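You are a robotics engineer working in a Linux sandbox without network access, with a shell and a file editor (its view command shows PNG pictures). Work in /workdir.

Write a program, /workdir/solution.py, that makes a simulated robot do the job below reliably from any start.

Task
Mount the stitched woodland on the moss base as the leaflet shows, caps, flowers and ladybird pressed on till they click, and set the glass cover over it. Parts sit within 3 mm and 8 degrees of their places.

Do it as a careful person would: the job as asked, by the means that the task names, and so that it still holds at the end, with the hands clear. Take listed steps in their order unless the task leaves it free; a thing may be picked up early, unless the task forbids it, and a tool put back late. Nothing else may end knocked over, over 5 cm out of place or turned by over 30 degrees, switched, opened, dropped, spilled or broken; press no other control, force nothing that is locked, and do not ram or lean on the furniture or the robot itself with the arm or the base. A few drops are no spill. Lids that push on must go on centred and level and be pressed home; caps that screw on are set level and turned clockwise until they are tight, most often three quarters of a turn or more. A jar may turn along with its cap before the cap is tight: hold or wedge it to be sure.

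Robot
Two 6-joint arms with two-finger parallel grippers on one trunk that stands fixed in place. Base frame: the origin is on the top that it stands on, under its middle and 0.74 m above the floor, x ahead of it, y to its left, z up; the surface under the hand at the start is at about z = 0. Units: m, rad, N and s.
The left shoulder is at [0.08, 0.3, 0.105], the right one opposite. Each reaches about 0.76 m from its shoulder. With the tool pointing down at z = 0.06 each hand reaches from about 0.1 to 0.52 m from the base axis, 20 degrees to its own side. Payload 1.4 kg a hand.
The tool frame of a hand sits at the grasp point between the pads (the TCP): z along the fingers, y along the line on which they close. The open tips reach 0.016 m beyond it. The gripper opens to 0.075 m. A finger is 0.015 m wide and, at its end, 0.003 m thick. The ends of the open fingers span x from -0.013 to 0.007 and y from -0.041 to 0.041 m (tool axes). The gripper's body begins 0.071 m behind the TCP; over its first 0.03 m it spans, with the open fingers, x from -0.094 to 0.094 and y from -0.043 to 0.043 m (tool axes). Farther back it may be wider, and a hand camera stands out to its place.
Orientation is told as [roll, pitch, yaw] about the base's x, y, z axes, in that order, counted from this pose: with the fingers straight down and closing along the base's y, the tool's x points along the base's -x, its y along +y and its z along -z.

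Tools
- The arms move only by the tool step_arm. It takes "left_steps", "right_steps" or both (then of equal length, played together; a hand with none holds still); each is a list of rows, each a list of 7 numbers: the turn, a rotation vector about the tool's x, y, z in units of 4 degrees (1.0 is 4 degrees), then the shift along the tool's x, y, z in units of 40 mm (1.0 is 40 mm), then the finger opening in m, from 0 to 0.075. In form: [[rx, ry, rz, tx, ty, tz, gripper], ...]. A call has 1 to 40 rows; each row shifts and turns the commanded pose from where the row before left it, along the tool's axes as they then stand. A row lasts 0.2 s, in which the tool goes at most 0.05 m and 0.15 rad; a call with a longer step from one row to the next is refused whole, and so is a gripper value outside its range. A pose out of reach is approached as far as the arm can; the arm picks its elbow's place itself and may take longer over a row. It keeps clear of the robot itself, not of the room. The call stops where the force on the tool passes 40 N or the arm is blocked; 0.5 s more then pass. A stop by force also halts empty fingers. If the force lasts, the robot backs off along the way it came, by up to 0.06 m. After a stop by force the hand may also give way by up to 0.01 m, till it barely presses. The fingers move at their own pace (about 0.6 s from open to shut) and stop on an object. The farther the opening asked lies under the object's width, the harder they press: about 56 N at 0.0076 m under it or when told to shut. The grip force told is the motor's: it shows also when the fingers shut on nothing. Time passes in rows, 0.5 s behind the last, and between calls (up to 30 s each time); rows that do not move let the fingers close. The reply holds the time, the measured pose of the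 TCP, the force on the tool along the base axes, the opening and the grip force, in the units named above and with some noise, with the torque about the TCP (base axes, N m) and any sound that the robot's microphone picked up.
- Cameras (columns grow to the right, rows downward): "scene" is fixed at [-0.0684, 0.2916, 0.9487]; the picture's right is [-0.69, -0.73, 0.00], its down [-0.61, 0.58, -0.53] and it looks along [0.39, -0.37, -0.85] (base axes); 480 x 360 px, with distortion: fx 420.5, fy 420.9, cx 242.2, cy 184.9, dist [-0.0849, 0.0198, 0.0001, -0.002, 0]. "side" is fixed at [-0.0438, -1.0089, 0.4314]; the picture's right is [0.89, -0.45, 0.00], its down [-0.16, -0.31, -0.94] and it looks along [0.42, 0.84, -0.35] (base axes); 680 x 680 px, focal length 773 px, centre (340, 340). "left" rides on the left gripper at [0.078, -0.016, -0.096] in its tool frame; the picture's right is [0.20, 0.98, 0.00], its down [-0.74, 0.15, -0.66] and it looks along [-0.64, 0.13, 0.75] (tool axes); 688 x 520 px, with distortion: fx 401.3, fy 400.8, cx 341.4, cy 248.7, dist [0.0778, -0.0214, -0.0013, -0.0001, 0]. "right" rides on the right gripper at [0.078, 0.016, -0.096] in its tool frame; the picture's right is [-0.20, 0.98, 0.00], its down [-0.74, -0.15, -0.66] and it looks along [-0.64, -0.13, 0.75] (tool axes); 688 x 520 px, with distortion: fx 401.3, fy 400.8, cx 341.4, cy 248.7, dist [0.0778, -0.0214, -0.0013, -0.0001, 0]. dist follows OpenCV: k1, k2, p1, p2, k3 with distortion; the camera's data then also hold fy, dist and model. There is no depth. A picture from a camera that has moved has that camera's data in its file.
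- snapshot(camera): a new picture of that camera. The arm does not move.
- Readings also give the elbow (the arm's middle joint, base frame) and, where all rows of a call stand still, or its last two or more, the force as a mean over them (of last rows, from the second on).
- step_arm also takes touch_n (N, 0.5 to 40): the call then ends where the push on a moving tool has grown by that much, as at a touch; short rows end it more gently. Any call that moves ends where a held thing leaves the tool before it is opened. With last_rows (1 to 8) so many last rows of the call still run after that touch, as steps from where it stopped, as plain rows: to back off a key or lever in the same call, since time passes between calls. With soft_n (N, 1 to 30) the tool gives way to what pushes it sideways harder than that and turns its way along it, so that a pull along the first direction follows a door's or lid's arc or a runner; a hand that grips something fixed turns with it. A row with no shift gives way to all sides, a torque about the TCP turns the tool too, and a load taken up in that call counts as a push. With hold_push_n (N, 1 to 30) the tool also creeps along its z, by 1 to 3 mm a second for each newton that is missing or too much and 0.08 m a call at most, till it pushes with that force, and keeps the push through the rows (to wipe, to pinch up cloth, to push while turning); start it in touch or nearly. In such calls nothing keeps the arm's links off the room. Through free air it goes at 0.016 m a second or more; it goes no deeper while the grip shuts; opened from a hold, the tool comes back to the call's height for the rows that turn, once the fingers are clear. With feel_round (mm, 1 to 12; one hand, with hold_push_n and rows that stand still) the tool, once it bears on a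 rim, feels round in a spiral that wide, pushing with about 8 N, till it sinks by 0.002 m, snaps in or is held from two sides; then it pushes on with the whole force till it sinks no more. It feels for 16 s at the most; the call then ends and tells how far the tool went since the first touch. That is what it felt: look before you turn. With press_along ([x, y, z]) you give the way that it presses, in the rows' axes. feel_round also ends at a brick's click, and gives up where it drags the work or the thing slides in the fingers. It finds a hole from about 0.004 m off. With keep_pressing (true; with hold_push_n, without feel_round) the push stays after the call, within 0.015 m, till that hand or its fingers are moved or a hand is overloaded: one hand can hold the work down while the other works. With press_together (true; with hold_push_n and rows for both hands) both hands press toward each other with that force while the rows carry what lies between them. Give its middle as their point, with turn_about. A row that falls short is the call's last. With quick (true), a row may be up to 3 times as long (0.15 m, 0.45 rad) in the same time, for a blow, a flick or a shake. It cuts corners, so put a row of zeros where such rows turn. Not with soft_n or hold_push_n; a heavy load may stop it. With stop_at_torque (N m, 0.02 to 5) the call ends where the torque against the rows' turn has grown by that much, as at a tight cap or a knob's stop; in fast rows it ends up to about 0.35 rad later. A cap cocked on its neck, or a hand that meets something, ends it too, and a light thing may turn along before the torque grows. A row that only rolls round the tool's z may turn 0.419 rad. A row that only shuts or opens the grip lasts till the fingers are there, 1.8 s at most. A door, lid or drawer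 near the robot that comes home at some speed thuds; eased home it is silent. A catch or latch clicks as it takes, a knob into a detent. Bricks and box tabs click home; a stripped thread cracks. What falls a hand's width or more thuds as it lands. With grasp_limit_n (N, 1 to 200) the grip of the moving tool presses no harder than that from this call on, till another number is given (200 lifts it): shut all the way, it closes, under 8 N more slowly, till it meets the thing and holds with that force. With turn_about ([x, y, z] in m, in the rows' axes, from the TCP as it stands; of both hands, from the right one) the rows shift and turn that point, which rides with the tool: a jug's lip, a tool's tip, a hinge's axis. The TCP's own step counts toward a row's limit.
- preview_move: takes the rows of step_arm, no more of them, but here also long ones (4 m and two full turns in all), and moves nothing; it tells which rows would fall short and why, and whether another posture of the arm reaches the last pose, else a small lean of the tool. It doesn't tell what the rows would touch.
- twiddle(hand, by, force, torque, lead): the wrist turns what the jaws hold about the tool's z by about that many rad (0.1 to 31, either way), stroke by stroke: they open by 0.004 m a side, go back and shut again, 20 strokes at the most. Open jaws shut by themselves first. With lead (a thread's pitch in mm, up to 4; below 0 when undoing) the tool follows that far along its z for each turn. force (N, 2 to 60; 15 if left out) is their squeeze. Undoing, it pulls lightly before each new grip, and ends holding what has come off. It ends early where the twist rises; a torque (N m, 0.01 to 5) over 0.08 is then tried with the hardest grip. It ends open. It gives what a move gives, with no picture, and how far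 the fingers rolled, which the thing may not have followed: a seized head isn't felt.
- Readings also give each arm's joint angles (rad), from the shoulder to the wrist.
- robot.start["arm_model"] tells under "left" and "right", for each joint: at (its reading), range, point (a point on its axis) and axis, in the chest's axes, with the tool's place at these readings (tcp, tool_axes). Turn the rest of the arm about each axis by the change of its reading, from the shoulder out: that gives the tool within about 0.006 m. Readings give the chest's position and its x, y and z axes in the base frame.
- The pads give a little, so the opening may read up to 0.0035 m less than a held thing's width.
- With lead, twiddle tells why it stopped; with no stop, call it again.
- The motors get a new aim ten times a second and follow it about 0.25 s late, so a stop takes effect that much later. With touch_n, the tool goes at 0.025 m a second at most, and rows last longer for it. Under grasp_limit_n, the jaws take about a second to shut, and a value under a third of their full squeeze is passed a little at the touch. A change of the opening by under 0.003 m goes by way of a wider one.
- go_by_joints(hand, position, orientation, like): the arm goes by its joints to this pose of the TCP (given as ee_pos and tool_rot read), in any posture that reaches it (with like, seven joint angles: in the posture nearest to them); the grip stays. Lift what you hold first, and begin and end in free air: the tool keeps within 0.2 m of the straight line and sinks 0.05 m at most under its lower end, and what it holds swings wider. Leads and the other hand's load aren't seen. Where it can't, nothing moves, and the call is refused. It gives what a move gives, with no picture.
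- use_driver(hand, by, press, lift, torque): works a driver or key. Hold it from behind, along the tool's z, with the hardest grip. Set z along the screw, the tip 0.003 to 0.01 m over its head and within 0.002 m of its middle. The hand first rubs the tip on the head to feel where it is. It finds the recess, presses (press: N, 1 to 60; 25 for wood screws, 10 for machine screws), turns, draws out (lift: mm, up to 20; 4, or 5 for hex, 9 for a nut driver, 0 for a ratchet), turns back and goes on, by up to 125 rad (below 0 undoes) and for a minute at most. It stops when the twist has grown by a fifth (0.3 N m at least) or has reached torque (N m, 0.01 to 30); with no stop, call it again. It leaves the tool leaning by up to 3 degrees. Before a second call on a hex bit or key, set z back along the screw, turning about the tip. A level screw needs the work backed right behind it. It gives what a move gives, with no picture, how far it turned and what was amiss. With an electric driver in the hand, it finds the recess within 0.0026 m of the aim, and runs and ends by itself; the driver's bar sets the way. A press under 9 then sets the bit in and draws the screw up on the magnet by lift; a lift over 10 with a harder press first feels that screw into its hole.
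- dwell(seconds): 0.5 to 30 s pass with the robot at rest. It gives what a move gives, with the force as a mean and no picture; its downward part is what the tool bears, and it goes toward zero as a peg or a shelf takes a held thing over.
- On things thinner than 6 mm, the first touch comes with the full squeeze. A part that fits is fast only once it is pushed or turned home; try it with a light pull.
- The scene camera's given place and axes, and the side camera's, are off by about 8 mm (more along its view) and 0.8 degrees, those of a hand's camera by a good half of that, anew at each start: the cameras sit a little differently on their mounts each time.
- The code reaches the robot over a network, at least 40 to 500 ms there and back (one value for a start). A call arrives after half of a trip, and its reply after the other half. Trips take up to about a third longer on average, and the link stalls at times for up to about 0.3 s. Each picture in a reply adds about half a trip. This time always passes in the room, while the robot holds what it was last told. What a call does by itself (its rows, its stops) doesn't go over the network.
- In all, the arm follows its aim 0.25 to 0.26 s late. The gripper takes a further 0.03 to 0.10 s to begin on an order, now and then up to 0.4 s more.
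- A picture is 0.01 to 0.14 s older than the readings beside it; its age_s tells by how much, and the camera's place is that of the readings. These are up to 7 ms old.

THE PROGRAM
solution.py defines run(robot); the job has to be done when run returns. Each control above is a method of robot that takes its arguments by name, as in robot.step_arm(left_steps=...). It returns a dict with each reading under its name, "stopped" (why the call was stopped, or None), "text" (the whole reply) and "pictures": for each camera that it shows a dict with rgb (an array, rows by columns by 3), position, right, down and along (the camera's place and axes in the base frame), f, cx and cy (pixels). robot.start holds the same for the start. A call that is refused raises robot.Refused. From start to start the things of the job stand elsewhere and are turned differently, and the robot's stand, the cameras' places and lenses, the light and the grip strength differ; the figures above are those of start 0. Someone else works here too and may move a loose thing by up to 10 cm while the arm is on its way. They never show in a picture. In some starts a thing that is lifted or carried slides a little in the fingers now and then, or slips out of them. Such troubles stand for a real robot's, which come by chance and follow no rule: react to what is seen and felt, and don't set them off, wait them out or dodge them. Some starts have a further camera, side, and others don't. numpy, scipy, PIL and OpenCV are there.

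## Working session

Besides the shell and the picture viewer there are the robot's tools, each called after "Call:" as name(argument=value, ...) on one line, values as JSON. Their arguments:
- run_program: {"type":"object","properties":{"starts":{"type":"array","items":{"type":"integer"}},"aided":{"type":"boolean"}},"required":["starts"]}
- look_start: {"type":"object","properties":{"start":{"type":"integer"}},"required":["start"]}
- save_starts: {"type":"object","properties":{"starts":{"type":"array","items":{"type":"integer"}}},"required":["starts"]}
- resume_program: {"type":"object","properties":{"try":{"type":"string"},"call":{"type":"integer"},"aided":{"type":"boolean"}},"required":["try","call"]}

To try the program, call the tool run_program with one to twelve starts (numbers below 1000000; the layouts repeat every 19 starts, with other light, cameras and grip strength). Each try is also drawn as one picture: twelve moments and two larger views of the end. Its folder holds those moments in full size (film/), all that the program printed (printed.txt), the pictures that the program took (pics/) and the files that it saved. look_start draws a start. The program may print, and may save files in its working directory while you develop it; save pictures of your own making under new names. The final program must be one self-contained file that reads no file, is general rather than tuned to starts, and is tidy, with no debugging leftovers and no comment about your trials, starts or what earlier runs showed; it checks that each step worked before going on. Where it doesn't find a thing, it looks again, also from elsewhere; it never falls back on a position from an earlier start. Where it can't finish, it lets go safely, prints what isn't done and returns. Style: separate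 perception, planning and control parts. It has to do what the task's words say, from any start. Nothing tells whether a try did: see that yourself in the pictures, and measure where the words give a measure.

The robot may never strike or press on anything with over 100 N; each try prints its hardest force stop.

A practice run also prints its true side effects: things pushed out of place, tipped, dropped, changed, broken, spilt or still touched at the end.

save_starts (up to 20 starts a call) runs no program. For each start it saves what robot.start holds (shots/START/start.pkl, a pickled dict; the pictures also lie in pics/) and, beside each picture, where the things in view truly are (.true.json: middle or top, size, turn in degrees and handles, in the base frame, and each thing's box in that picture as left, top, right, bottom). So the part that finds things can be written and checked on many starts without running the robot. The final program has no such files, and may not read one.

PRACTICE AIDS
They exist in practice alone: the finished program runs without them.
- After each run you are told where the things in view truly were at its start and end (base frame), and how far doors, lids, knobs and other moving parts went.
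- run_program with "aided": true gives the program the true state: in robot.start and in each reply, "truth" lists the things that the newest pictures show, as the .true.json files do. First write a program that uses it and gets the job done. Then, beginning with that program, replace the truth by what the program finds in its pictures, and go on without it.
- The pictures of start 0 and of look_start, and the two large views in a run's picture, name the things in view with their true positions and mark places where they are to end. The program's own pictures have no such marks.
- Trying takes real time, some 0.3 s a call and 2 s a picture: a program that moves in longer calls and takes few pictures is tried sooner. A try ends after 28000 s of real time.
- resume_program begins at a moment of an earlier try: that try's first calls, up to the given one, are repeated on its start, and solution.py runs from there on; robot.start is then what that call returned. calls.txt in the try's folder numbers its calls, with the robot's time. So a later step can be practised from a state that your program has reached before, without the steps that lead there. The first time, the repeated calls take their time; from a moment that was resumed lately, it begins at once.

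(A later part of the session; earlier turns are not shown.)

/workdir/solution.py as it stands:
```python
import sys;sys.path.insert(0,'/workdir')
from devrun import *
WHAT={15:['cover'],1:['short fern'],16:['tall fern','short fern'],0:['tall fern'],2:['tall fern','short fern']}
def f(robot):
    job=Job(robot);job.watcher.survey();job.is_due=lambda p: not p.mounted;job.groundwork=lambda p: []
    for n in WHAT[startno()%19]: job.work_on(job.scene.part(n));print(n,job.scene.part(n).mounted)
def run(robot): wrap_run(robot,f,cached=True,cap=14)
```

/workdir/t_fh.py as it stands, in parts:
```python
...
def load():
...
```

```bash
cd /workdir && cat > tmp/bl3.py <<'EOF'
import pickle,numpy as np
np.set_printoptions(suppress=True,linewidth=200)
out=pickle.load(open('tmp/bl.pkl','rb'))
print('cmd-before lag moved cmdmove path rot-b rot-a rows Fb Fa width last')
print('cover');k=0
for o in out:
    if not o[2] and 26.5<o[14]<28 and o[5]>30 and o[6]<20: print(o[0],o[1],np.round(o[4:],1))
print('others: small motion')
for o in out:
    if not o[2] and o[5]>30 and o[6]<1.0 and o[7]>3: print(o[0],o[1],np.round(o[4:],1))
EOF
python3 tmp/bl3.py | cut -c1-130 | awk '/others/{f=1} !f || n++<32'
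```

```text
cmd-before lag moved cmdmove path rot-b rot-a rows Fb Fa width last
cover
019_start19 728 [34.8 34.   1.5 11.1 11.3  8.5  8.4  4.   3.4  5.3 27.3  0. ]
019_start19 730 [33.9 32.3  2.1  3.   5.2  8.3  7.8  4.   5.3  5.6 27.3  0. ]
019_start21 537 [20.2 30.7 11.4  8.3 23.4  8.   8.   7.   1.8  3.5 27.5  0. ]
019_start21 543 [28.2 34.9  8.6  7.7  9.4  8.2  8.2  4.   3.6  4.6 27.5  0. ]
019_start21 545 [50.5 48.9  2.4 16.7 16.8 10.5 10.1  4.   4.6  5.7 27.5  0. ]
019_start21 547 [44.3 43.3  1.   6.2  9.1  9.5  9.3  4.   5.7  5.9 27.5  0. ]
019_start21 548 [41.5 40.8  0.8  2.8  4.6  9.   8.9  4.   5.9  6.  27.5  0. ]
019_start21 549 [27.8 30.7  7.2 18.8 19.1  5.4  6.7  6.   6.   3.8 27.5  0. ]
019_start26 609 [33.7 32.6  1.2  5.6  5.8  8.2  7.9  4.   3.9  3.5 27.4  0. ]
019_start26 610 [34.2 33.2  1.3  2.6  2.8  8.   7.7  4.   3.5  3.7 27.4  0. ]
019_start26 612 [36.  36.   0.6 11.2 11.3  8.2  8.2  4.   5.1  5.2 27.4  0. ]
019_start26 613 [35.9 35.2  0.9  2.5  3.8  8.2  8.   4.   5.2  4.7 27.4  0. ]
019_start26 614 [35.1 34.7  0.4  1.8  2.6  8.   8.   4.   4.7  4.8 27.4  0. ]
019_start34 717 [31.2 30.6  0.7  6.8  6.9  8.   7.7  4.   4.2  4.  27.   0. ]
019_start34 721 [31.1 30.3  0.9  4.3  4.5  7.8  7.6  4.   6.1  4.1 27.   0. ]
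019_start36 626 [23.6 30.6  8.3  9.4  9.7  7.6  7.4  4.   4.2  2.7 27.4  0. ]
019_start36 628 [35.4 33.   2.9  5.7  6.   8.3  7.6  4.   2.7  3.2 27.4  0. ]
022_start41 762 [27.8 35.   8.3  8.1 20.   9.7  8.3  7.   2.1  4.1 27.4  0. ]
022_start41 770 [34.3 31.7  2.9  9.4  9.8  7.9  7.1  4.   2.1  3.6 27.4  0. ]
022_start41 772 [34.7 34.5  0.5 10.2 10.3  7.5  7.5  4.   3.4  5.2 27.4  0. ]
022_start41 773 [36.  36.   0.4  1.9  2.   7.8  7.8  4.   5.2  4.  27.4  0. ]
022_start41 774 [37.1 37.1  0.6  1.5  1.9  8.   7.9  4.   4.   5.1 27.4  0. ]
022_start41 775 [37.5 37.4  0.5  0.8  1.1  8.   8.   4.   5.1  3.2 27.4  0. ]
022_start41 778 [43.5 37.1  8.  57.6 58.2  5.8  6.9  7.   8.1  9.6 27.4  0. ]
022_start41 780 [32.9 37.1  5.   6.1  8.3  9.2  8.2  4.   9.6  4.7 27.4  0. ]
022_start41 782 [37.1 37.6  3.8  5.   9.6  9.   8.4  4.   4.7  4.9 27.4  0. ]
022_start41 784 [36.8 36.6  2.5  6.6 11.4  6.   6.3  4.   4.9  9.2 27.4  0. ]
022_start41 786 [36.9 36.5  3.6  3.9  9.8  5.6  6.4  4.   9.2  9.6 27.4  0. ]
022_start41 787 [51.9 51.1  0.8 16.5 16.5 10.4 10.2  4.   9.6  6.8 27.4  0. ]
022_start41 788 [50.6 49.5  1.3  1.2  6.8 10.3 10.2  4.   6.8  5.9 27.4  0. ]
022_start41 789 [50.3 49.2  1.1  0.8  3.9 10.5 10.2  4.   5.9  6.1 27.4  0. ]
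022_start41 790 [45.6 43.5  2.6  5.1  6.5  9.6  9.1  4.   6.1  4.9 27.4  0. ]
022_start41 791 [29.6 32.7  3.8 14.4 14.4  5.7  6.6  4.   4.9  5.4 27.4  0. ]
022_start41 792 [40.2 39.9  0.4  8.9  9.   8.6  8.5  4.   5.4  3.4 27.4  0. ]
022_start41 793 [27.4 30.6  6.6 17.5 17.7  5.5  6.3  5.   3.4  5.4 27.4  0. ]
022_start42 629 [21.7 31.   9.7 11.3 20.5  9.   8.1  6.   2.5  4.  27.7  0. ]
022_start42 635 [26.3 33.7  8.7  7.2  8.3  8.5  8.   4.   5.   3.  27.7  0. ]
022_start42 637 [36.8 34.5  2.7  3.9  4.2  8.5  8.   4.   3.   3.6 27.7  0. ]
022_start42 638 [35.  35.   0.2  2.7  2.9  7.7  7.7  4.   3.6  5.1 27.7  0. ]
022_start42 639 [32.5 32.6  0.6  2.8  3.   7.1  7.1  4.   5.1  4.9 27.7  0. ]
022_start44 668 [37.2 35.7  1.8 12.  12.6  8.4  8.   4.   3.1  4.4 27.3  0. ]
022_start44 670 [35.4 33.5  2.1  3.5  5.3  8.3  7.9  4.   4.4  4.6 27.3  0. ]
022_start46 695 [24.6 30.2  7.6  6.1 16.7  9.   8.3  6.   6.6  4.9 27.4  0. ]
022_start46 701 [27.8 32.1  5.4  6.2  8.   8.2  7.8  4.   5.1  4.5 27.4  0. ]
022_start46 703 [43.8 43.1  0.9 12.5 12.6  8.8  8.7  4.   4.5  8.6 27.4  0. ]
022_start46 705 [42.  40.1  2.2  1.8  6.4  9.1  8.6  4.   8.6  6.9 27.4  0. ]
022_start46 706 [38.4 37.2  1.3  1.8  3.4  8.5  8.1  4.   6.9  4.8 27.4  0. ]
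022_start46 707 [32.9 32.9  0.4  5.3  5.7  7.1  7.1  4.   4.8  5.8 27.4  0. ]
022_start46 709 [34.6 34.6  1.   8.9  9.   7.8  7.7  4.   5.4  4.4 27.4  0. ]
022_start46 710 [35.5 35.2  0.6  4.3  5.1  7.9  7.9  4.   4.4  6.  27.4  0. ]
022_start47 772 [40.1 38.1  3.6 14.3 14.7  8.2  8.3  4.   1.7  8.5 27.4  0. ]
022_start47 774 [37.8 37.   0.8  2.5  4.5  8.7  8.6  4.   8.5  6.1 27.4  0. ]
022_start47 775 [35.6 34.8  1.   2.8  4.2  8.4  8.1  4.   6.1  5.1 27.4  0. ]
022_start47 776 [31.1 31.1  0.2  5.2  5.9  7.3  7.3  4.   5.1  4.5 27.4  0. ]
022_start47 778 [31.1 30.9  0.2  4.9  5.1  7.5  7.4  4.   5.   6.  27.4  0. ]
022_start47 779 [30.8 30.9  1.2  1.   1.8  7.3  7.3  4.   6.   4.7 27.4  0. ]
022_start47 782 [40.7 32.2  9.8 57.2 57.9  5.6  6.   6.   8.5  8.9 27.4  0. ]
022_start48 771 [24.3 30.1  7.7  8.3  8.7  7.6  7.4  4.   3.8  3.5 27.4  0. ]
022_start48 773 [34.9 33.2  2.2  5.4  5.6  8.2  7.8  4.   3.5  3.8 27.4  0. ]
022_start51 778 [30.  30.3  2.3  3.1  3.3  6.9  7.2  4.   4.3  5.4 27.3  0. ]
023_start65 744 [20.3 30.1 13.1  6.5 25.2  8.6  7.7  7.   3.7  4.  27.3  0. ]
023_start65 750 [26.8 31.   5.9  7.   8.4  7.9  7.7  4.   3.6  3.6 27.3  0. ]
023_start65 752 [35.7 31.9  4.3  5.5  5.6  8.5  7.5  4.   3.6  3.9 27.3  0. ]
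023_start65 754 [33.6 33.2  0.6  8.9  8.9  7.6  7.5  4.   5.3  2.6 27.3  0. ]
023_start65 755 [35.4 34.3  1.5  2.7  2.9  8.   7.6  4.   2.6  3.6 27.3  0. ]
023_start65 756 [34.7 34.6  0.1  1.2  1.6  7.7  7.7  4.   3.6  4.5 27.3  0. ]
023_start65 759 [41.7 34.3  9.4 55.7 56.5  5.6  6.3  6.   9.4  9.5 27.3  0. ]
023_start65 763 [33.9 33.8  2.6 11.8 12.4  8.4  8.1  4.   2.8  4.9 27.3  0. ]
023_start65 765 [45.  42.3  5.  14.5 15.3  8.9  8.7  4.   4.9  8.6 27.3  0. ]
023_start65 767 [41.2 40.7  0.9  2.4  5.6  8.9  8.8  4.   8.6  7.3 27.3  0. ]
023_start65 768 [40.6 40.2  0.6  0.6  3.8  8.9  8.8  4.   7.3  7.3 27.3  0. ]
023_start65 769 [39.7 37.8  2.2  3.1  4.5  8.7  8.2  4.   7.3  4.8 27.3  0. ]
023_start66 952 [35.1 33.1  2.2  6.4  6.6  7.8  7.6  4.   9.3  6.  27.4  0. ]
023_start66 953 [32.2 32.3  0.4  4.7  5.5  7.4  7.3  4.   6.   5.5 27.4  0. ]
023_start66 954 [32.3 31.3  1.1  1.4  2.4  7.5  7.2  4.   5.5  4.4 27.4  0. ]
023_start70 757 [30.6 30.5  0.2  4.2  4.6  7.6  7.6  4.   4.   4.8 27.1  0. ]
023_start70 758 [31.4 30.8  0.6  1.1  1.4  7.7  7.6  4.   4.8  4.2 27.1  0. ]
023_start70 759 [31.2 30.9  0.5  1.9  2.2  7.6  7.5  4.   4.2  6.1 27.1  0. ]
023_start71 639 [26.2 32.1  6.5  7.7 16.4  7.5  7.7  6.   7.   5.  27.1  0. ]
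023_start71 647 [32.5 32.1  0.9  5.5  5.6  7.3  7.1  4.   3.5  3.4 27.1  0. ]
023_start71 648 [34.7 33.6  1.3  2.7  2.8  7.7  7.4  4.   3.4  3.7 27.1  0. ]
023_start71 649 [32.  32.   0.2  2.3  2.6  6.9  6.9  4.   3.7  4.8 27.1  0. ]
023_start71 653 [41.2 33.1  9.2 55.2 55.8  5.3  5.8  6.   5.9 10.  27.1  0. ]
023_start71 655 [29.5 33.   4.8  4.1  7.3  7.6  7.4  4.  10.   4.2 27.1  0. ]
023_start71 657 [36.7 34.9  2.1  4.5  4.6  8.1  7.5  4.   4.2  3.5 27.1  0. ]
023_start71 659 [35.3 34.8  1.4  9.1  9.1  7.5  7.4  4.   4.2  3.  27.1  0. ]
023_start71 660 [33.3 33.   0.6  2.6  3.1  7.   6.9  4.   3.   6.4 27.1  0. ]
023_start72 694 [48.2 47.9  0.3  0.   0.   9.5  9.5  4.  11.8 11.4 27.4  0. ]
023_start72 695 [35.9 34.9  2.4 12.7 20.8  5.8  6.5  5.  11.4 13.9 27.4  0. ]
023_start72 704 [49.9 49.5  0.3  0.   0.  10.   9.8  4.  12.2 11.5 27.4  0. ]
023_start72 705 [37.  36.   1.5 13.4 20.2  5.9  6.6  4.  11.5 13.  27.4  0. ]
023_start72 714 [47.1 46.9  0.3  0.   0.   9.8  9.8  4.  10.6  9.6 27.4  0. ]
023_start72 715 [34.8 34.9  1.2 13.3 19.   5.7  6.6  4.   9.6 12.6 27.4  0. ]
023_start72 745 [46.3 46.   0.3  0.   0.   9.3  9.3  4.  11.5 11.9 27.4  0. ]
023_start72 746 [34.1 32.2  2.6 12.1 20.9  5.5  6.2  5.  11.9 13.5 27.4  0. ]
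023_start72 754 [39.2 39.1  0.1  0.   0.   8.9  8.9  4.  11.2 11.1 27.4  0. ]
023_start72 763 [35.1 35.   0.2  0.   0.   7.1  7.1  4.   8.1  7.7 27.4  0. ]
023_start72 764 [32.5 34.4  2.5  3.3  7.5  5.5  6.3  4.   7.7 13.4 27.4  0. ]
023_start72 789 [34.8 34.7  0.2  0.   0.   6.8  6.8  4.   7.4  7.9 27.4  0. ]
023_start72 790 [36.9 34.6  2.5  2.9 10.2  5.6  6.5  5.   7.9 12.8 27.4  0. ]
023_start72 799 [35.4 35.3  0.2  0.   0.   8.8  8.7  4.   9.7  9.7 27.4  0. ]
023_start72 809 [32.  32.1  0.2  0.   0.   8.2  8.2  4.   6.9  9.6 27.4  0. ]
023_start72 836 [57.1 56.6  0.5  0.   0.  10.8 10.7  4.  10.5 10.2 27.3  0. ]
023_start72 837 [44.4 43.2  2.1 12.7 22.7  6.7  7.4  5.  10.2 12.2 27.3  0. ]
023_start72 846 [31.6 31.6  0.2  0.   0.   8.   8.   4.   4.9  5.5 27.1  0. ]
023_start72 855 [35.  35.   0.1  0.   0.   8.6  8.6  4.   7.3  8.7 27.1  0. ]
023_start73 860 [38.8 30.4  9.5 56.2 56.7  5.3  5.8  6.   8.8  8.5 27.3  0. ]
023_start73 862 [34.9 36.1  2.9  8.   8.1  7.5  8.   4.   8.5  7.1 27.3  0. ]
023_start73 863 [35.5 33.4  3.7  2.9  5.6  8.   7.7  4.   7.1  5.9 27.3  0. ]
023_start73 865 [31.  31.   0.8  8.   8.1  7.3  7.2  4.   5.8  5.6 27.3  0. ]
023_start73 866 [31.7 31.4  1.1  0.8  1.7  7.5  7.5  4.   5.6  5.9 27.3  0. ]
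023_start73 870 [40.8 33.3  8.5 57.6 58.2  5.6  6.2  7.   7.5  7.7 27.3  0. ]
023_start73 872 [37.7 38.4  2.8  7.6  7.7  8.1  8.4  4.   7.7  8.3 27.3  0. ]
023_start73 873 [38.  35.4  3.2  1.6  5.2  8.6  8.   4.   8.3  5.  27.3  0. ]
023_start73 874 [29.6 30.   1.6  6.4  6.8  6.7  6.8  4.   5.   4.6 27.3  0. ]
023_start74 694 [34.3 33.8  0.6  8.2  8.5  8.3  8.   4.   4.7  4.5 27.2  0. ]
023_start74 695 [36.9 34.   3.4  3.4  3.4  8.7  8.   4.   4.5  4.  27.2  0. ]
023_start76 694 [37.5 36.3  2.3 13.3 13.3  7.4  7.6  4.   3.2  7.5 27.2  0. ]
023_start76 696 [34.2 33.9  0.5  2.1  4.9  7.7  7.6  4.   7.5  7.  27.2  0. ]
023_start76 697 [33.2 32.2  1.   0.7  3.1  7.7  7.4  4.   7.   6.  27.2  0. ]
029_start78 758 [26.  31.   6.7  8.7 10.2  7.7  7.6  4.   5.   4.2 27.3  0. ]
029_start78 760 [35.8 33.7  2.5  6.7  6.8  8.4  7.7  4.   4.2  3.3 27.3  0. ]
029_start78 761 [31.9 32.   0.7  2.1  2.8  7.1  7.1  4.   3.3  3.6 27.3  0. ]
029_start79 637 [26.  31.9  7.2  4.6 15.3  8.   8.   6.   6.9  4.6 27.3  0. ]
029_start79 645 [36.6 35.7  1.2 15.6 16.2  8.4  8.2  4.   1.6  4.6 27.3  0. ]
029_start79 647 [38.8 37.   1.8  5.7  9.8  6.9  6.8  4.   4.6 10.  27.3  0. ]
029_start79 649 [47.2 46.8  0.9 12.4 12.5  9.5  9.3  4.  10.   6.7 27.3  0. ]
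029_start79 650 [41.9 41.8  0.1  5.8  7.2  8.7  8.7  4.   6.7  6.1 27.3  0. ]
029_start79 651 [39.9 39.   1.2  2.6  3.9  8.5  8.2  4.   6.1  5.1 27.3  0. ]
029_start79 652 [26.  30.5  9.1 19.2 19.3  5.   6.5  6.   5.1  5.2 27.3  0. ]
029_start80 606 [25.9 31.8  9.5 15.3 23.4 10.   8.4  7.   1.9  3.6 27.4  0. ]
029_start80 612 [24.7 31.2  7.8  9.4  9.6  7.9  8.1  4.   3.7  3.  27.4  0. ]
029_start80 614 [35.4 32.4  3.5  4.9  5.   8.5  7.6  4.   3.   3.6 27.4  0. ]
029_start80 616 [34.2 33.8  0.4  9.7  9.7  7.7  7.6  4.   4.6  4.3 27.4  0. ]
029_start80 617 [34.9 34.9  0.7  1.2  1.5  7.8  7.8  4.   4.3  3.4 27.4  0. ]
029_start80 618 [35.7 35.7  0.7  1.6  2.   7.9  8.   4.   3.4  4.5 27.4  0. ]
029_start80 619 [36.3 36.3  0.5  1.3  1.6  8.1  8.1  4.   4.5  3.5 27.4  0. ]
029_start82 776 [30.4 30.3  1.2  1.5  1.6  7.3  7.2  4.   5.6  4.3 27.5  0. ]
029_start82 777 [31.9 30.6  1.7  3.1  3.2  7.7  7.4  4.   4.3  3.7 27.5  0. ]
029_start83 849 [40.9 39.4  1.9 15.4 16.2  8.9  8.6  4.   3.   5.  27.2  0. ]
029_start83 851 [37.7 36.8  1.   3.4  5.6  8.4  8.2  4.   5.   5.  27.2  0. ]
029_start83 852 [35.7 35.   0.8  1.7  2.7  8.   7.9  4.   5.   3.8 27.2  0. ]
029_start84 649 [31.  31.8  4.1 15.8 16.8  8.4  7.8  4.   2.   4.3 27.2  0. ]
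029_start84 651 [38.2 36.2  2.9  8.   8.3  9.   8.5  4.   4.3  3.4 27.2  0. ]
029_start84 653 [37.2 35.3  2.6  5.8  7.1  8.6  8.   4.   3.4  3.3 27.2  0. ]
029_start84 654 [32.3 32.6  0.8  5.8  5.9  7.3  7.3  4.   3.3  3.4 27.2  0. ]
029_start84 655 [33.3 33.4  0.5  1.5  1.6  7.4  7.4  4.   3.4  3.9 27.2  0. ]
029_start84 658 [41.2 34.1  8.8 54.6 55.6  5.5  6.1  6.   8.7  9.7 27.2  0. ]
029_start84 662 [33.3 32.2  1.1  9.1  9.7  7.9  7.5  4.   2.3  3.9 27.2  0. ]
029_start84 663 [35.9 35.6  0.8  4.1  4.5  8.2  8.1  4.   3.9  5.4 27.2  0. ]
029_start84 664 [36.7 35.7  1.1  4.   4.7  8.2  8.   4.   5.4  4.1 27.2  0. ]
029_start84 665 [32.5 32.7  0.7  3.5  4.1  7.2  7.2  4.   4.1  5.  27.2  0. ]
029_start84 668 [42.9 35.7  9.3 60.1 61.   5.8  6.6  7.   7.1  9.  27.2  0. ]
029_start84 672 [34.2 33.3  1.4  9.7 10.2  7.8  7.4  4.   1.8  4.3 27.2  0. ]
029_start84 673 [37.5 37.   0.9  6.5  7.1  8.4  8.4  4.   4.3  5.  27.2  0. ]
029_start84 674 [38.2 38.   0.6  4.5  5.1  8.5  8.4  4.   5.   4.9 27.2  0. ]
029_start84 675 [38.8 37.4  1.5  1.5  2.3  8.6  8.2  4.   4.9  3.2 27.2  0. ]
029_start85 975 [42.5 39.1  4.7 15.5 16.6  7.7  7.8  5.   2.2  9.1 27.4  0. ]
029_start85 977 [36.7 34.7  2.3  3.1  6.1  8.   7.7  4.   9.1  5.6 27.4  0. ]
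029_start86 693 [34.9 33.1  2.2  6.3  6.4  8.5  8.   4.   3.4  3.4 27.3  0. ]
029_start86 694 [34.8 33.3  1.7  2.1  2.1  8.1  7.6  4.   3.4  4.3 27.3  0. ]
029_start86 697 [30.5 30.3  0.2  7.1  7.1  6.8  6.7  4.   5.3  5.2 27.3  0. ]
031_start72 25 [57.4 52.4 16.2 42.1 43.4 34.  10.3 12.   2.9  7.1 27.4  0. ]
031_start91 107 [55.6 53.5  8.8 39.5 40.8 34.3  9.9 12.   2.7  7.  27.2  0. ]
others: small motion
019_start26 612 [36.  36.   0.6 11.2 11.3  8.2  8.2  4.   5.1  5.2 27.4  0. ]
019_start30 234 [ 85.5  85.5   0.3   9.  131.2  12.1  12.4  17.   16.9  17.3  15.2   0. ]
019_start30 242 [106.9 106.3   1.   12.9 111.7  12.9  13.    5.   19.5  20.5  15.2   0. ]
019_start30 243 [109.8 109.3   0.8   4.5 119.1  13.3  13.3   5.   20.5  23.   15.2   0. ]
019_start34 238 [33.2 32.4  0.9 17.5 94.8  5.7  5.6 13.   8.  16.4 12.2  3.9]
019_start34 717 [31.2 30.6  0.7  6.8  6.9  8.   7.7  4.   4.2  4.  27.   0. ]
019_start34 721 [31.1 30.3  0.9  4.3  4.5  7.8  7.6  4.   6.1  4.1 27.   0. ]
022_start41 772 [34.7 34.5  0.5 10.2 10.3  7.5  7.5  4.   3.4  5.2 27.4  0. ]
022_start41 787 [51.9 51.1  0.8 16.5 16.5 10.4 10.2  4.   9.6  6.8 27.4  0. ]
022_start41 792 [40.2 39.9  0.4  8.9  9.   8.6  8.5  4.   5.4  3.4 27.4  0. ]
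022_start46 703 [43.8 43.1  0.9 12.5 12.6  8.8  8.7  4.   4.5  8.6 27.4  0. ]
022_start46 707 [32.9 32.9  0.4  5.3  5.7  7.1  7.1  4.   4.8  5.8 27.4  0. ]
022_start46 709 [34.6 34.6  1.   8.9  9.   7.8  7.7  4.   5.4  4.4 27.4  0. ]
022_start46 710 [35.5 35.2  0.6  4.3  5.1  7.9  7.9  4.   4.4  6.  27.4  0. ]
022_start47 776 [31.1 31.1  0.2  5.2  5.9  7.3  7.3  4.   5.1  4.5 27.4  0. ]
022_start47 778 [31.1 30.9  0.2  4.9  5.1  7.5  7.4  4.   5.   6.  27.4  0. ]
023_start65 754 [33.6 33.2  0.6  8.9  8.9  7.6  7.5  4.   5.3  2.6 27.3  0. ]
023_start66 953 [32.2 32.3  0.4  4.7  5.5  7.4  7.3  4.   6.   5.5 27.4  0. ]
023_start69 686 [45.7 45.7  0.2  5.2 90.2  8.8  8.8 13.  15.8 16.  40.3  3.7]
023_start70 757 [30.6 30.5  0.2  4.2  4.6  7.6  7.6  4.   4.   4.8 27.1  0. ]
023_start71 647 [32.5 32.1  0.9  5.5  5.6  7.3  7.1  4.   3.5  3.4 27.1  0. ]
023_start73 865 [31.  31.   0.8  8.   8.1  7.3  7.2  4.   5.8  5.6 27.3  0. ]
023_start74 694 [34.3 33.8  0.6  8.2  8.5  8.3  8.   4.   4.7  4.5 27.2  0. ]
029_start79 649 [47.2 46.8  0.9 12.4 12.5  9.5  9.3  4.  10.   6.7 27.3  0. ]
029_start79 650 [41.9 41.8  0.1  5.8  7.2  8.7  8.7  4.   6.7  6.1 27.3  0. ]
029_start80 616 [34.2 33.8  0.4  9.7  9.7  7.7  7.6  4.   4.6  4.3 27.4  0. ]
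029_start84 654 [32.3 32.6  0.8  5.8  5.9  7.3  7.3  4.   3.3  3.4 27.2  0. ]
029_start84 663 [35.9 35.6  0.8  4.1  4.5  8.2  8.1  4.   3.9  5.4 27.2  0. ]
029_start84 665 [32.5 32.7  0.7  3.5  4.1  7.2  7.2  4.   4.1  5.  27.2  0. ]
029_start84 673 [37.5 37.   0.9  6.5  7.1  8.4  8.4  4.   4.3  5.  27.2  0. ]
029_start84 674 [38.2 38.   0.6  4.5  5.1  8.5  8.4  4.   5.   4.9 27.2  0. ]
```

```bash
cd /workdir && cmp solution.py tmp/final_r30.py && echo same; ls runs | tail -30; ls runs/030_start89/ runs/030_start89/film; ls runs/030_start89/pics | tail -8; wc solution.py
```

```text
same
027_start68
028_start68
029_start77
029_start78
029_start79
029_start80
029_start82
029_start83
029_start84
029_start85
029_start86
029_start87
029_start88
030_start89
030_start90
030_start91
030_start92
030_start93
030_start94
030_start95
030_start96
030_start97
030_start98
030_start99
031_start72
031_start77
031_start78
031_start91
031_start92
031_start96
runs/030_start89/:
calls.txt
film
film.png
pics
printed.txt
solution.py

runs/030_start89/film:
00_0s.png
01_39s.png
02_77s.png
03_123s.png
04_222s.png
05_314s.png
06_437s.png
07_602s.png
08_829s.png
09_970s.png
10_1137s.png
11_1313s.png
721_right.json
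721_right.png
723_right.json
723_right.png
725_right.json
725_right.png
740_right.json
740_right.png
  4861  20616 307454 solution.py
```

```bash
cd /workdir && cat src/90_job.py
```

```text
# =============================================================================================
# The job
# =============================================================================================

LEAFLET_STEPS = (("acorn", "snail"), ("stalk",), ("fern", "stem"), ("cap", "flower"),
                 ("ladybird",), ("cover",))
TRIES_AT_A_TIME, MOST_FAILURES, MOST_SETBACKS = 3, 12, 36


class Job:
    def __init__(self, robot):
        self.scene, self.rng = Scene(), np.random.default_rng(0)
        self.arms = Arms(robot, self.scene, self.rng)
        self.watcher = Watcher(self.scene, self.arms)
        self.handler = Handler(self.scene, self.arms, self.watcher, self.rng)
        self.fitter = Fitter(self.scene, self.arms, self.watcher, self.handler)
        self.troubles = []           # those from which it has still to recover, the latest last

    def follow(self, part, route):
        """Does the next stage of the route."""
        arm = self.arms.of[route.hand]
        if route.pick:
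            self.handler.pick(arm, part, route.grip, route.pick)
        elif route.takers:
            self.handler.hand_over(arm, route.takers)
        elif route.spot is not None:
            self.handler.set_down(arm, route.spot)
        elif part.shape.kind == "cover":
            self.fitter.set_cover(arm)
        else:
            self.fitter.mount(arm)

    def clear_way(self, part):
        """Puts aside a loose part that keeps the hands from this one, or else moves this one."""
        loose = sorted((other for other in self.scene.resting()
                        if other is not part and not other.mounted),
                       key=lambda other: ball_gaps(placed(other.pose, other.shape.balls),
                                                   np.r_[part.middle, 0][None]).min())[:4]
        groups = [[other] for other in loose] + [loose[:2], loose]
        blockers = (other for group in groups
                    if RoutePlanner(self.scene, part, self.rng, group).plan().hand
                    for other in group)
        for other in itertools.chain(blockers, [part]):
            route = RoutePlanner(self.scene, other, self.rng).plan_aside(part.middle)
            if route.hand:
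                self.follow(other, route)
                return self.follow(other, replace(route, pick=None))
        push = RoutePlanner(self.scene, part, self.rng).plan_push([STEER, NUDGE, DRAG])
        if push is None:
            raise Trouble(f"no hand can bring the {part.name} to its place")
        self.handler.slide(part, push)

    def groundwork(self, part):
        """The mounted parts that are worth another look before this one is picked up."""
        if part.shape.kind == "cover":
            return [other for other in self.scene.parts if other is not part]
        return [self.scene.bearer(part)] if part.failures and self.scene.bearer(part) else []

    def advance(self, part):
        """Brings the part one stage nearer to its seat."""
        if part.pose is None:
            raise Lost(f"the {part.name} has not been found", part)
        if part in self.scene.resting() and not self.watcher.inspect(self.groundwork(part)):
            raise Trouble(f"something has come off that must be there before the {part.name}")
        planner = RoutePlanner(self.scene, part, self.rng)
        route = planner.plan()
        push = route.pick and planner.plan_easing(route)
        if push:
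            self.handler.slide(part, push)
        elif route.hand:
            self.follow(part, route)
        elif part in self.scene.resting():
            self.clear_way(part)
        else:
            raise Slipped(f"the {part.name} cannot be mounted as it is held")

    def secure_load(self, arm, trouble):
        """Makes sure that the hand still holds its load, and frees it if it holds badly."""
        hand, part = arm.hand, arm.hand.load
        part.pose = hand.tool @ hand.hold
        arm.send([arm.aim] * 4)
        if hand.opening < 1.5 * MM:
            hand.load = None
            raise Lost(f"the {part.name} has dropped out of the {arm.name} hand", part)
        if part is arm.partner.hand.load:
            self.handler.let_go(arm, hand.opening + 9 * MM)
            return
        if self.scene.has_seat(part) and norm(self.fitter.offset(hand)) < norm(part.shape.lift):
            self.fitter.withdraw_load(arm)
        if isinstance(trouble, Slipped) and hand.load:
            self.handler.put_away(arm)

    def recover(self, trouble):
        """Finds out how things stand after the trouble."""
        for arm in self.arms:
            if arm.hand.load:
                self.secure_load(arm, trouble)
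        if isinstance(trouble, BaseMoved):
            self.arms.withdraw()
            self.watcher.seek_base()
        if isinstance(trouble, Lost) and trouble.part not in self.scene.loads():
            self.watcher.seek_again(trouble.part)

    def work_on(self, part):
        """Tries a few times to mount the part, and ends with empty hands if it can."""
        limit = min(part.failures + TRIES_AT_A_TIME, MOST_FAILURES)
        for _ in range(40):
            holders = [arm for arm in self.arms if arm.hand.load]
            try:
                if self.troubles:
                    self.recover(self.troubles[-1])
                    self.troubles.pop()
                elif holders and (part.failures >= limit or holders[0].hand.load is not part):
                    self.handler.put_away(holders[0])
                elif not self.is_due(part) or part.failures >= limit:
                    return
                else:
                    self.advance(part)
            except Trouble as trouble:
                print(f"Setback: {trouble}.")
                part.mishaps += ([arm.hand.tool for arm in self.arms],)
                self.troubles = self.troubles + [trouble] if len(self.troubles) < 4 else []
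                if sum(other.failures for other in self.scene.parts) > MOST_SETBACKS:
                    raise Trouble("there have been too many setbacks") from trouble

    def is_due(self, part):
        """Whether the part is still to be mounted and all that must go before it is."""
        if part.shape.kind == "cover":
            return all(other.mounted != (other is part) for other in self.scene.parts)
        return not part.mounted and self.scene.has_seat(part)

    def assemble(self):
        """Goes through the leaflet's steps, coming back to parts that gave trouble."""
        parts = []
        for kinds in LEAFLET_STEPS:
            parts += [part for part in self.scene.parts if part.shape.kind in kinds]
            for part in filter(self.is_due, parts * 4):
                self.work_on(part)

    def finish(self):
        """Puts down whatever is still held, and takes the hands away."""
        for arm in self.arms:
            if arm.hand.load:
                with suppress(Trouble):
                    self.handler.put_away(arm)
        self.arms.withdraw()


def run(robot):
    job = Job(robot)
    try:
        job.watcher.survey()
        job.assemble()
    except Trouble as trouble:
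        print(f"Giving up: {trouble}.")
    job.finish()
    missing = [part.name for part in job.scene.parts if not part.mounted]
    print(f"Not done: {', '.join(missing)}." if missing else "The woodland is mounted and covered.")
```

```bash
cd /workdir && cat pm.py; cat src/80_skills.py
```

```text
"""pm.py dir width cols names... : montage of a run's own pictures"""
import sys,cv2,glob,numpy as np
d,w,c=sys.argv[1],int(sys.argv[2]),int(sys.argv[3]);T=[]
for n in sys.argv[4:]:
    f=glob.glob('%s/pics/%03d_*.png'%(d,int(n)))[0];im=cv2.resize(cv2.imread(f),(w,w*520//688),interpolation=cv2.INTER_AREA);cv2.putText(im,f.split('/')[-1][:-4],(3,14),0,.5,(0,255,255));T.append(im)
T+=[T[0]*0]*(-len(T)%c);cv2.imwrite('/workdir/v/a.png',np.vstack([np.hstack(T[i:i+c]) for i in range(0,len(T),c)]))
# =============================================================================================
# Control: handling the parts
# =============================================================================================

LIGHT_PUSH, FIRM_PUSH = 13, 23       # N

# Where a part is offered to its seat in successive tries: towards the camera, and across.
OFFERS = MM * np.array([[0, 0], [0, 0], [-1.8, 0], [1.8, 0], [-3.6, 0], [3.6, 0], [0, 1.8],
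                        [0, -1.8]])
BESIDE = MM * np.array([0, 5])


class Handler:
    """Picks parts up, passes them on and puts them down."""

    def __init__(self, scene, arms, watcher, rng):
        self.scene, self.arms, self.watcher, self.rng = scene, arms, watcher, rng

    def give_up_grip(self, arm, part, grip, tool, reason):
        with suppress(Trouble):
            arm.glide(tool @ grip.retreat)
        raise Lost(f"the {arm.name} hand {reason} the {part.name}", part)

    def move_in(self, arm, part, grip, tool, depth=0.0):
        """Moves the open fingers round the part, and then that far down to feel for the ground."""
        way = [tool @ grip.retreat @ shift(4 * MM * Z), tool]
        with suppress(Trouble):
            arm.glide(*way, *[shift(-Z * depth) @ tool] * bool(depth))
        miss = apply(arm.hand.tool - tool, PADS)
        if norm(np.r_[miss[:2], max(miss[2], -miss[2] - depth)]) > 0.012:
            self.give_up_grip(arm, part, grip, tool, "came against something by")

    def reach_round(self, arm, part, grip, tool):
        """Moves the open fingers round a resting part; returns the tool pose at which to shut.

        Beside a low part the tips feel for the ground, which tells the part's height best.
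        """
        tips = finger_corners(arm.fingers)
        ground = apply(part.pose, part.shape.corners)[:, 2].min()
        over = apply(tool, tips)[:, 2].min() - ground
        if over > 8 * MM or self.scene.is_engaged(part):
            self.move_in(arm, part, grip, tool)
            return tool
        self.move_in(arm, part, grip, tool, over + 7 * MM)
        higher = apply(arm.hand.tool, tips)[:, 2].min() + 0.5 * MM - ground
        if higher > 7 * MM:
            self.give_up_grip(arm, part, grip, tool, "came down on something by")
        part.pose, tool = shift(Z * higher) @ [part.pose, tool]
        return self.line_up(arm, part, grip, tool)

    def line_up(self, arm, part, grip, tool):
        """The tool pose at which to shut, corrected by a look at the part between the fingers."""
        arm.settle(tool, PADS, 2 * MM)
        view = arm.look()
        seen = fit_pose(part.shape, [view], part.pose, NEARLY_KNOWN, reaches=(12, 8, 4, 2, 2))
        if agreement(part.shape, [view], seen) > 0.45:
            pads = apply(inverse(part.pose) @ tool, PADS)
            tool, part.pose = shift(apply(seen - part.pose, pads) * [1, 1, 0]) @ tool, seen
        elif is_absent(part.shape, [view], part.pose) \
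                and not is_screened(part.shape, view, part.pose):
            self.give_up_grip(arm, part, grip, tool, "has lost sight of")
        return tool

    def close_on(self, arm, part, grip, tool, rise=0.0):
        """Shuts the fingers at the tool pose and checks what they hold.

        If they catch a thicker piece of what the other hand holds, they try from farther back.
        """
        hand = arm.hand
        for aim in (tool, tool @ shift(-3.5 * MM * Z)):
            arm.settle(aim, PADS, 1.4 * MM)
            x, _, z = apply(inverse(hand.tool) @ shift(-Z * rise) @ aim, PADS) - PADS
            with suppress(Trouble):                  # the jolt may count as a stop by force
                arm.set_fingers(0)
            excess = hand.opening - grip.width
            if -4.2 * MM < excess < 5 * MM:
                hand.load, hand.grip, hand.certainty, arm.clicked = part, grip, 0.0, part.clicked
                hand.hold = shift([x, 0, z]) @ inverse(grip.pose)
                return
            arm.set_fingers(max(grip.width, hand.opening) + 0.012)
            if excess < 0 or part not in self.scene.loads():
                break
        self.give_up_grip(arm, part, grip, tool, "did not get hold of")

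    def let_go(self, arm, opening):
        """Opens the fingers and draws them back from the part."""
        hand, part = arm.hand, arm.hand.load
        arm.relax()
        arm.set_fingers(opening)
        part.pose, hand.load = hand.tool @ hand.hold, None
        with suppress(Trouble):
            arm.glide(hand.tool @ hand.grip.retreat, pace=8 * MM)

    def pick(self, arm, part, grip, reach):
        """Takes hold of the part and lifts it, unless it is already partly in its seat."""
        hand, cover = arm.hand, self.scene.part("cover")
        before = part.pose
        if not cover.mounted and cover.pose is not None \
                and norm(reach.tool[:2, 3] - cover.pose[:2, 3]) < COVER_RADIUS + 0.15:
            self.watcher.check_on(cover)
        self.arms.ready_fingers(arm, reach.opening)
        self.arms.go(arm, hand.kinematics.motors(reach.tool @ grip.retreat))
        if part is not cover:
            self.watcher.confirm(part, arm.look(), CLOSE_AT_HAND)
        tool = self.reach_round(arm, part, grip, part.pose @ inverse(before) @ reach.tool)
        self.close_on(arm, part, grip, tool, reach.rise)
        if part is cover or not self.scene.is_engaged(part):
            arm.glide(shift(part.shape.lift) @ hand.tool, pace=8 * MM)
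            part.pose = hand.tool @ hand.hold
            if part is not cover:
                self.watcher.measure_load(hand, [arm.look()])

    def reach_for(self, hand, pose):
        """How the hand can leave its load, as it holds it, at the pose."""
        reach = plan_reaches(self.scene, hand, hand.load, pose, [present_grip(hand)])[0]
        if reach.tool is None:
            raise NoWay(f"no room for the {hand.name} hand to put the {hand.load.name} down")
        return reach

    def carry_over(self, arm, reach):
        hand = arm.hand
        self.arms.go(arm, hand.kinematics.motors(shift(hand.load.shape.lift) @ reach.tool))

    def lower(self, arm, reach):
        """Leaves the load on the table, and looks how it has come to lie."""
        hand, part = arm.hand, arm.hand.load
        self.carry_over(arm, reach)
        arm.glide(shift(6 * MM * Z) @ reach.tool, shift(-4 * MM * Z) @ reach.tool)
        self.let_go(arm, reach.opening)
        part.pose = shift(-Z * apply(part.pose, part.shape.corners)[:, 2].min()) @ part.pose
        if part.shape.kind == "cover":
            self.watcher.check_on(part)
        else:
            self.watcher.confirm(part, arm.look())

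    def set_down(self, arm, spot):
        self.lower(arm, self.reach_for(arm.hand, spot))

    def put_away(self, arm):
        """Sets the load down wherever, and in whichever way, that can be done."""
        hand, part = arm.hand, arm.hand.load
        for rest in np.roll(part.shape.rests, -part.shape.has_peg, 0):
            for spot in free_spots(self.scene, part, rest, [hand], self.rng)[:15]:
                with suppress(NoWay):
                    return self.set_down(arm, spot)
        self.lower(arm, plan_release(self.scene, hand, self.rng))
        raise Lost(f"the {part.name} had to be left to topple", part)

    def slide(self, part, push):
        """Moves the part over the table with the finger tips, and looks where it has got to."""
        arm, before = self.arms.of[push.hand], part.middle
        self.arms.ready_fingers(arm, push.opening)
        self.arms.go(arm, push.hand.kinematics.motors(shift(PUSH_LIFT) @ push.way[0]))
        self.watcher.confirm(part, arm.look(), CLOSE_AT_HAND)
        way, before = shift(part.middle - before) @ push.way, part.middle
        arm.glide(shift(-9 * MM * Z) @ way[0])
        way = shift(Z * ((push.hand.tool - way[0])[2, 3] + push.hover)) @ way
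        part.pose, back = push.spot, 0.012 * unit((way[0] - way[-1])[:3, 3])
        with suppress(Trouble):
            arm.glide(*way, *shift([back, back + PUSH_LIFT]) @ way[-1])
        self.watcher.seek_again(part)
        if part.pose is not None and norm(part.middle - before) < 0.012:
            raise Trouble(f"the {part.name} did not come along with the fingers")

    def hand_over(self, giver, grips):
        taker, part = giver.partner, giver.hand.load
        for grip in grips:
            meeting = plan_meeting(self.scene, giver.hand, giver.hand.hold @ grip.pose, self.rng)
            if meeting is not None:
                break
        else:
            raise Trouble(f"the hands cannot meet at the {part.name}")
        self.arms.go(giver, meeting)
        self.arms.ready_fingers(taker, grip.width + 0.016)
        planned = giver.hand.tool @ giver.hand.hold @ grip.pose
        self.arms.travel(taker, taker.hand.kinematics.motors(planned @ grip.retreat))
        view = taker.look()
        self.watcher.measure_load(giver.hand, [giver.look(), view])
        if norm(turn_vector(inverse(planned) @ part.pose @ grip.pose)) > 10 * DEG:
            raise Trouble(f"the {part.name} has swung round in the {giver.name} hand")
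        view.doubt = 0.1
        tool = fit_pose(part.shape, [view], part.pose, OFFERED) @ grip.pose
        giver.hand.certainty = 0.0                   # the taker may brush against the part
        self.move_in(taker, part, grip, tool)
        self.close_on(taker, part, grip, tool)
        self.let_go(giver, giver.hand.opening + 9 * MM)
        self.watcher.measure_load(taker.hand, [taker.look(), giver.look()])


class Fitter:
    """Puts the part that a hand holds in its seat."""

    def __init__(self, scene, arms, watcher, handler):
        self.scene, self.arms, self.watcher, self.handler = scene, arms, watcher, handler

    def tool_for(self, hand, height):
        """The tool pose that puts the load upright at the height over its seat."""
        goal = hand.load.shape.nearest_alike(self.scene.seat(hand.load), hand.tool @ hand.hold)
        return goal @ shift(Z * height) @ inverse(hand.hold)

    def offset(self, hand):
        """Where the load's foot is in the frame of its seat."""
        return (inverse(self.scene.seat(hand.load)) @ hand.tool @ hand.hold)[:3, 3]

    def observe(self, arm):
        """A view in which the base and the arm's load are measured anew."""
        if arm.hand.load.shape.kind == "cover":
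            view = self.watcher.watch_base(arm.partner)
            self.watcher.measure_cover(arm.hand, view)
        else:
            view = self.watcher.watch_base(arm)
            self.watcher.measure_load(arm.hand, [view])
        return view

    def offer_up(self, arm, offer, hover, depth):
        """Lines the load up over the mouth of its seat, and dips it that deep into the mouth.

        Returns the view by which it went.
        """
        hand, entry = arm.hand, arm.hand.load.shape.entry
        for _ in range(4):
            view = self.observe(arm)
            foot, across = hand.hold[:3, 3], hand.tool[:3, 1]
            slope = arm.dip_slope(foot) / arm.dip_slope(foot)[2]
            tool = (shift(hover * slope + offer @ [np.cross(Z, across), across])
                    @ self.tool_for(hand, entry))
            swing = norm(turn_vector(inverse(tool) @ hand.tool))
            if swing > 10 * DEG:
                raise Trouble(f"the {hand.load.name} has turned against its seat")
            if swing < 3 * DEG and norm(apply(tool - hand.tool, foot)) < 5 * MM:
                break
            arm.glide(tool)
        arm.settle(tool, foot, 0.45 * MM, np.eye(3) - 0.9 * np.outer(slope, Z))
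        arm.dip(foot, self.offset(hand)[2] - entry + depth)
        return view

    def correct_by_touch(self, hand, view):
        """Corrects the hold along the line of sight, given that the load rests on its seat's rim.

        Returns by how much.
        """
        load = hand.tool @ hand.hold
        sight = unit(load[:3, 3] - view.eye)
        too_high = np.clip(self.offset(hand)[2] - hand.load.shape.entry, -0.01, 0.01)
        hand.hold = inverse(hand.tool) @ shift(sight * too_high / max(-sight[2], 0.8)) @ load
        return abs(too_high)

    def touch_down(self, arm):
        """Rests the load beside the mouth of its seat, to feel how far it is from the camera."""
        for _ in range(3):
            self.offer_up(arm, BESIDE, 6 * MM, 12 * MM)
            arm.relax()
            correction = self.correct_by_touch(arm.hand, self.watcher.glance_at_base(arm))
            arm.dip(arm.hand.hold[:3, 3], -6 * MM)
            if correction < 4.5 * MM:
                return True
        return False

    def is_stuck(self, arm):
        """Tries with a light pull whether the load is caught in its seat; lifts it a bit if not."""
        arm.relax()
        height = self.offset(arm.hand)[2]
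        arm.dip(arm.hand.hold[:3, 3], -6 * MM)
        return self.offset(arm.hand)[2] < height + 2 * MM

    def has_entered(self, arm):
        """Whether the load has clicked, or its peg is well down in the socket."""
        if arm.hand.load.shape.snaps_on:
            return arm.clicked
        arm.relax()
        self.watcher.glance_at_base(arm)
        return self.offset(arm.hand)[2] < 0.55 * PEG_LENGTH

    def press_home(self, arm, rounds):
        arm.press(FIRM_PUSH, rounds)
        return self.has_entered(arm)

    def try_seat(self, arm, offer):
        """Offers the load to its seat once and presses it home if it enters; True if it did."""
        snaps_on, arm.clicked = arm.hand.load.shape.snaps_on, False
        self.offer_up(arm, offer, 4 * MM, 9 * MM)
        arm.press(LIGHT_PUSH, 2)
        if snaps_on and (arm.clicked or self.press_home(arm, 1)):
            return True
        if self.has_entered(arm):
            arm.press(FIRM_PUSH, 1)
            return True
        return self.is_stuck(arm) and self.press_home(arm, 3)

    def insert(self, arm):
        """Tries until the load is home; False if it does not get there."""
        if arm.hand.load.shape.snaps_on and self.try_seat(arm, OFFERS[0]):
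            return True
        hold = arm.hand.hold
        if self.touch_down(arm):
            return any(self.try_seat(arm, offer) for offer in OFFERS)
        arm.hand.hold = hold
        return False

    def withdraw_load(self, arm):
        """Lifts the load clear of its seat; if it is caught there, presses it home instead."""
        hand, part = arm.hand, arm.hand.load
        if not hand.bears_weight and self.offset(hand)[2] < part.shape.entry \
                and self.is_stuck(arm) and self.press_home(arm, 3):
            self.release(arm, hand.opening + 9 * MM)
        else:
            arm.glide(shift(part.shape.lift - Z * self.offset(hand)[2]) @ hand.tool)
            part.pose = hand.tool @ hand.hold

    def mount(self, arm):
        hand, part = arm.hand, arm.hand.load
        if self.scene.is_engaged(part):
            return self.withdraw_load(arm)
        reach = self.handler.reach_for(hand, self.scene.seat(part))
        self.handler.carry_over(arm, reach)
        if not self.insert(arm):
            arm.glide(self.tool_for(hand, part.shape.lift[2]))
            raise Slipped(f"the {part.name} did not go home")
        self.release(arm, reach.opening)

    def release(self, arm, opening):
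        """Lets go of a part in its seat, and looks whether it sits."""
        part = arm.hand.load
        self.handler.let_go(arm, opening)
        part.pose = part.shape.nearest_alike(self.scene.seat(part), part.pose)
        part.clicked = part.shape.snaps_on and arm.clicked
        part.mounted = self.scene.is_seated(part)
        if part.shape.kind == "cover":
            self.arms.withdraw()
            self.watcher.check_cover(part)
        else:
            self.watcher.check_seated(part, self.watcher.glance_at_base(arm))

    def post(self, observer):
        """Sends an arm to where it sees the base and the space over it."""
        lines, middle = [], self.scene.base[:3, 3]
        targets = middle + [0 * Z, 0.08 * Z]
        self.arms.ready_fingers(observer, 0)
        for elevation, squint in ((0.75, 0), (0.9, 0), (0.75, 0.4), (0.6, 0.4), (0.9, 0.55)):
            if self.arms.aim_camera(observer, targets, liking_for(elevation, lines), (0.3, 0.7),
                                    self.scene.parts, 0.06, squint):
                view = observer.look()
                if locate_base(view, self.scene.base, self.watcher.moss) is not None:
                    return
                lines.append(view.eye - middle)
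        raise BaseMoved("the moss base does not show under the cover")

    def try_cover(self, arm, offer):
        """Lowers the cover onto the base once; True if its rim went round the moss."""
        hand, shape = arm.hand, arm.hand.load.shape
        view = self.offer_up(arm, offer, 6 * MM, 4 * MM)
        arm.glide(self.tool_for(hand, 7 * MM), self.tool_for(hand, 0), pace=3 * MM,
                  force=-Z * shape.weight)
        if self.offset(hand)[2] < shape.entry / 2:
            return True
        self.correct_by_touch(hand, view)
        arm.glide(shift(0.012 * Z) @ hand.tool)
        return False

    def set_cover(self, arm):
        """Lowers the cover over the woodland in stages, watched by the other hand's camera."""
        hand, cover = arm.hand, arm.hand.load
        reach = self.handler.reach_for(hand, self.scene.seat(cover))
        self.handler.carry_over(arm, reach)
        self.post(arm.partner)
        for height in (0.135, 0.08, 0.03):
            self.observe(arm)
            arm.glide(self.tool_for(hand, self.offset(hand)[2]), self.tool_for(hand, height))
        if not any(self.try_cover(arm, offer) for offer in OFFERS):
            raise Slipped("the cover did not go down round the moss")
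        self.release(arm, reach.opening)
```

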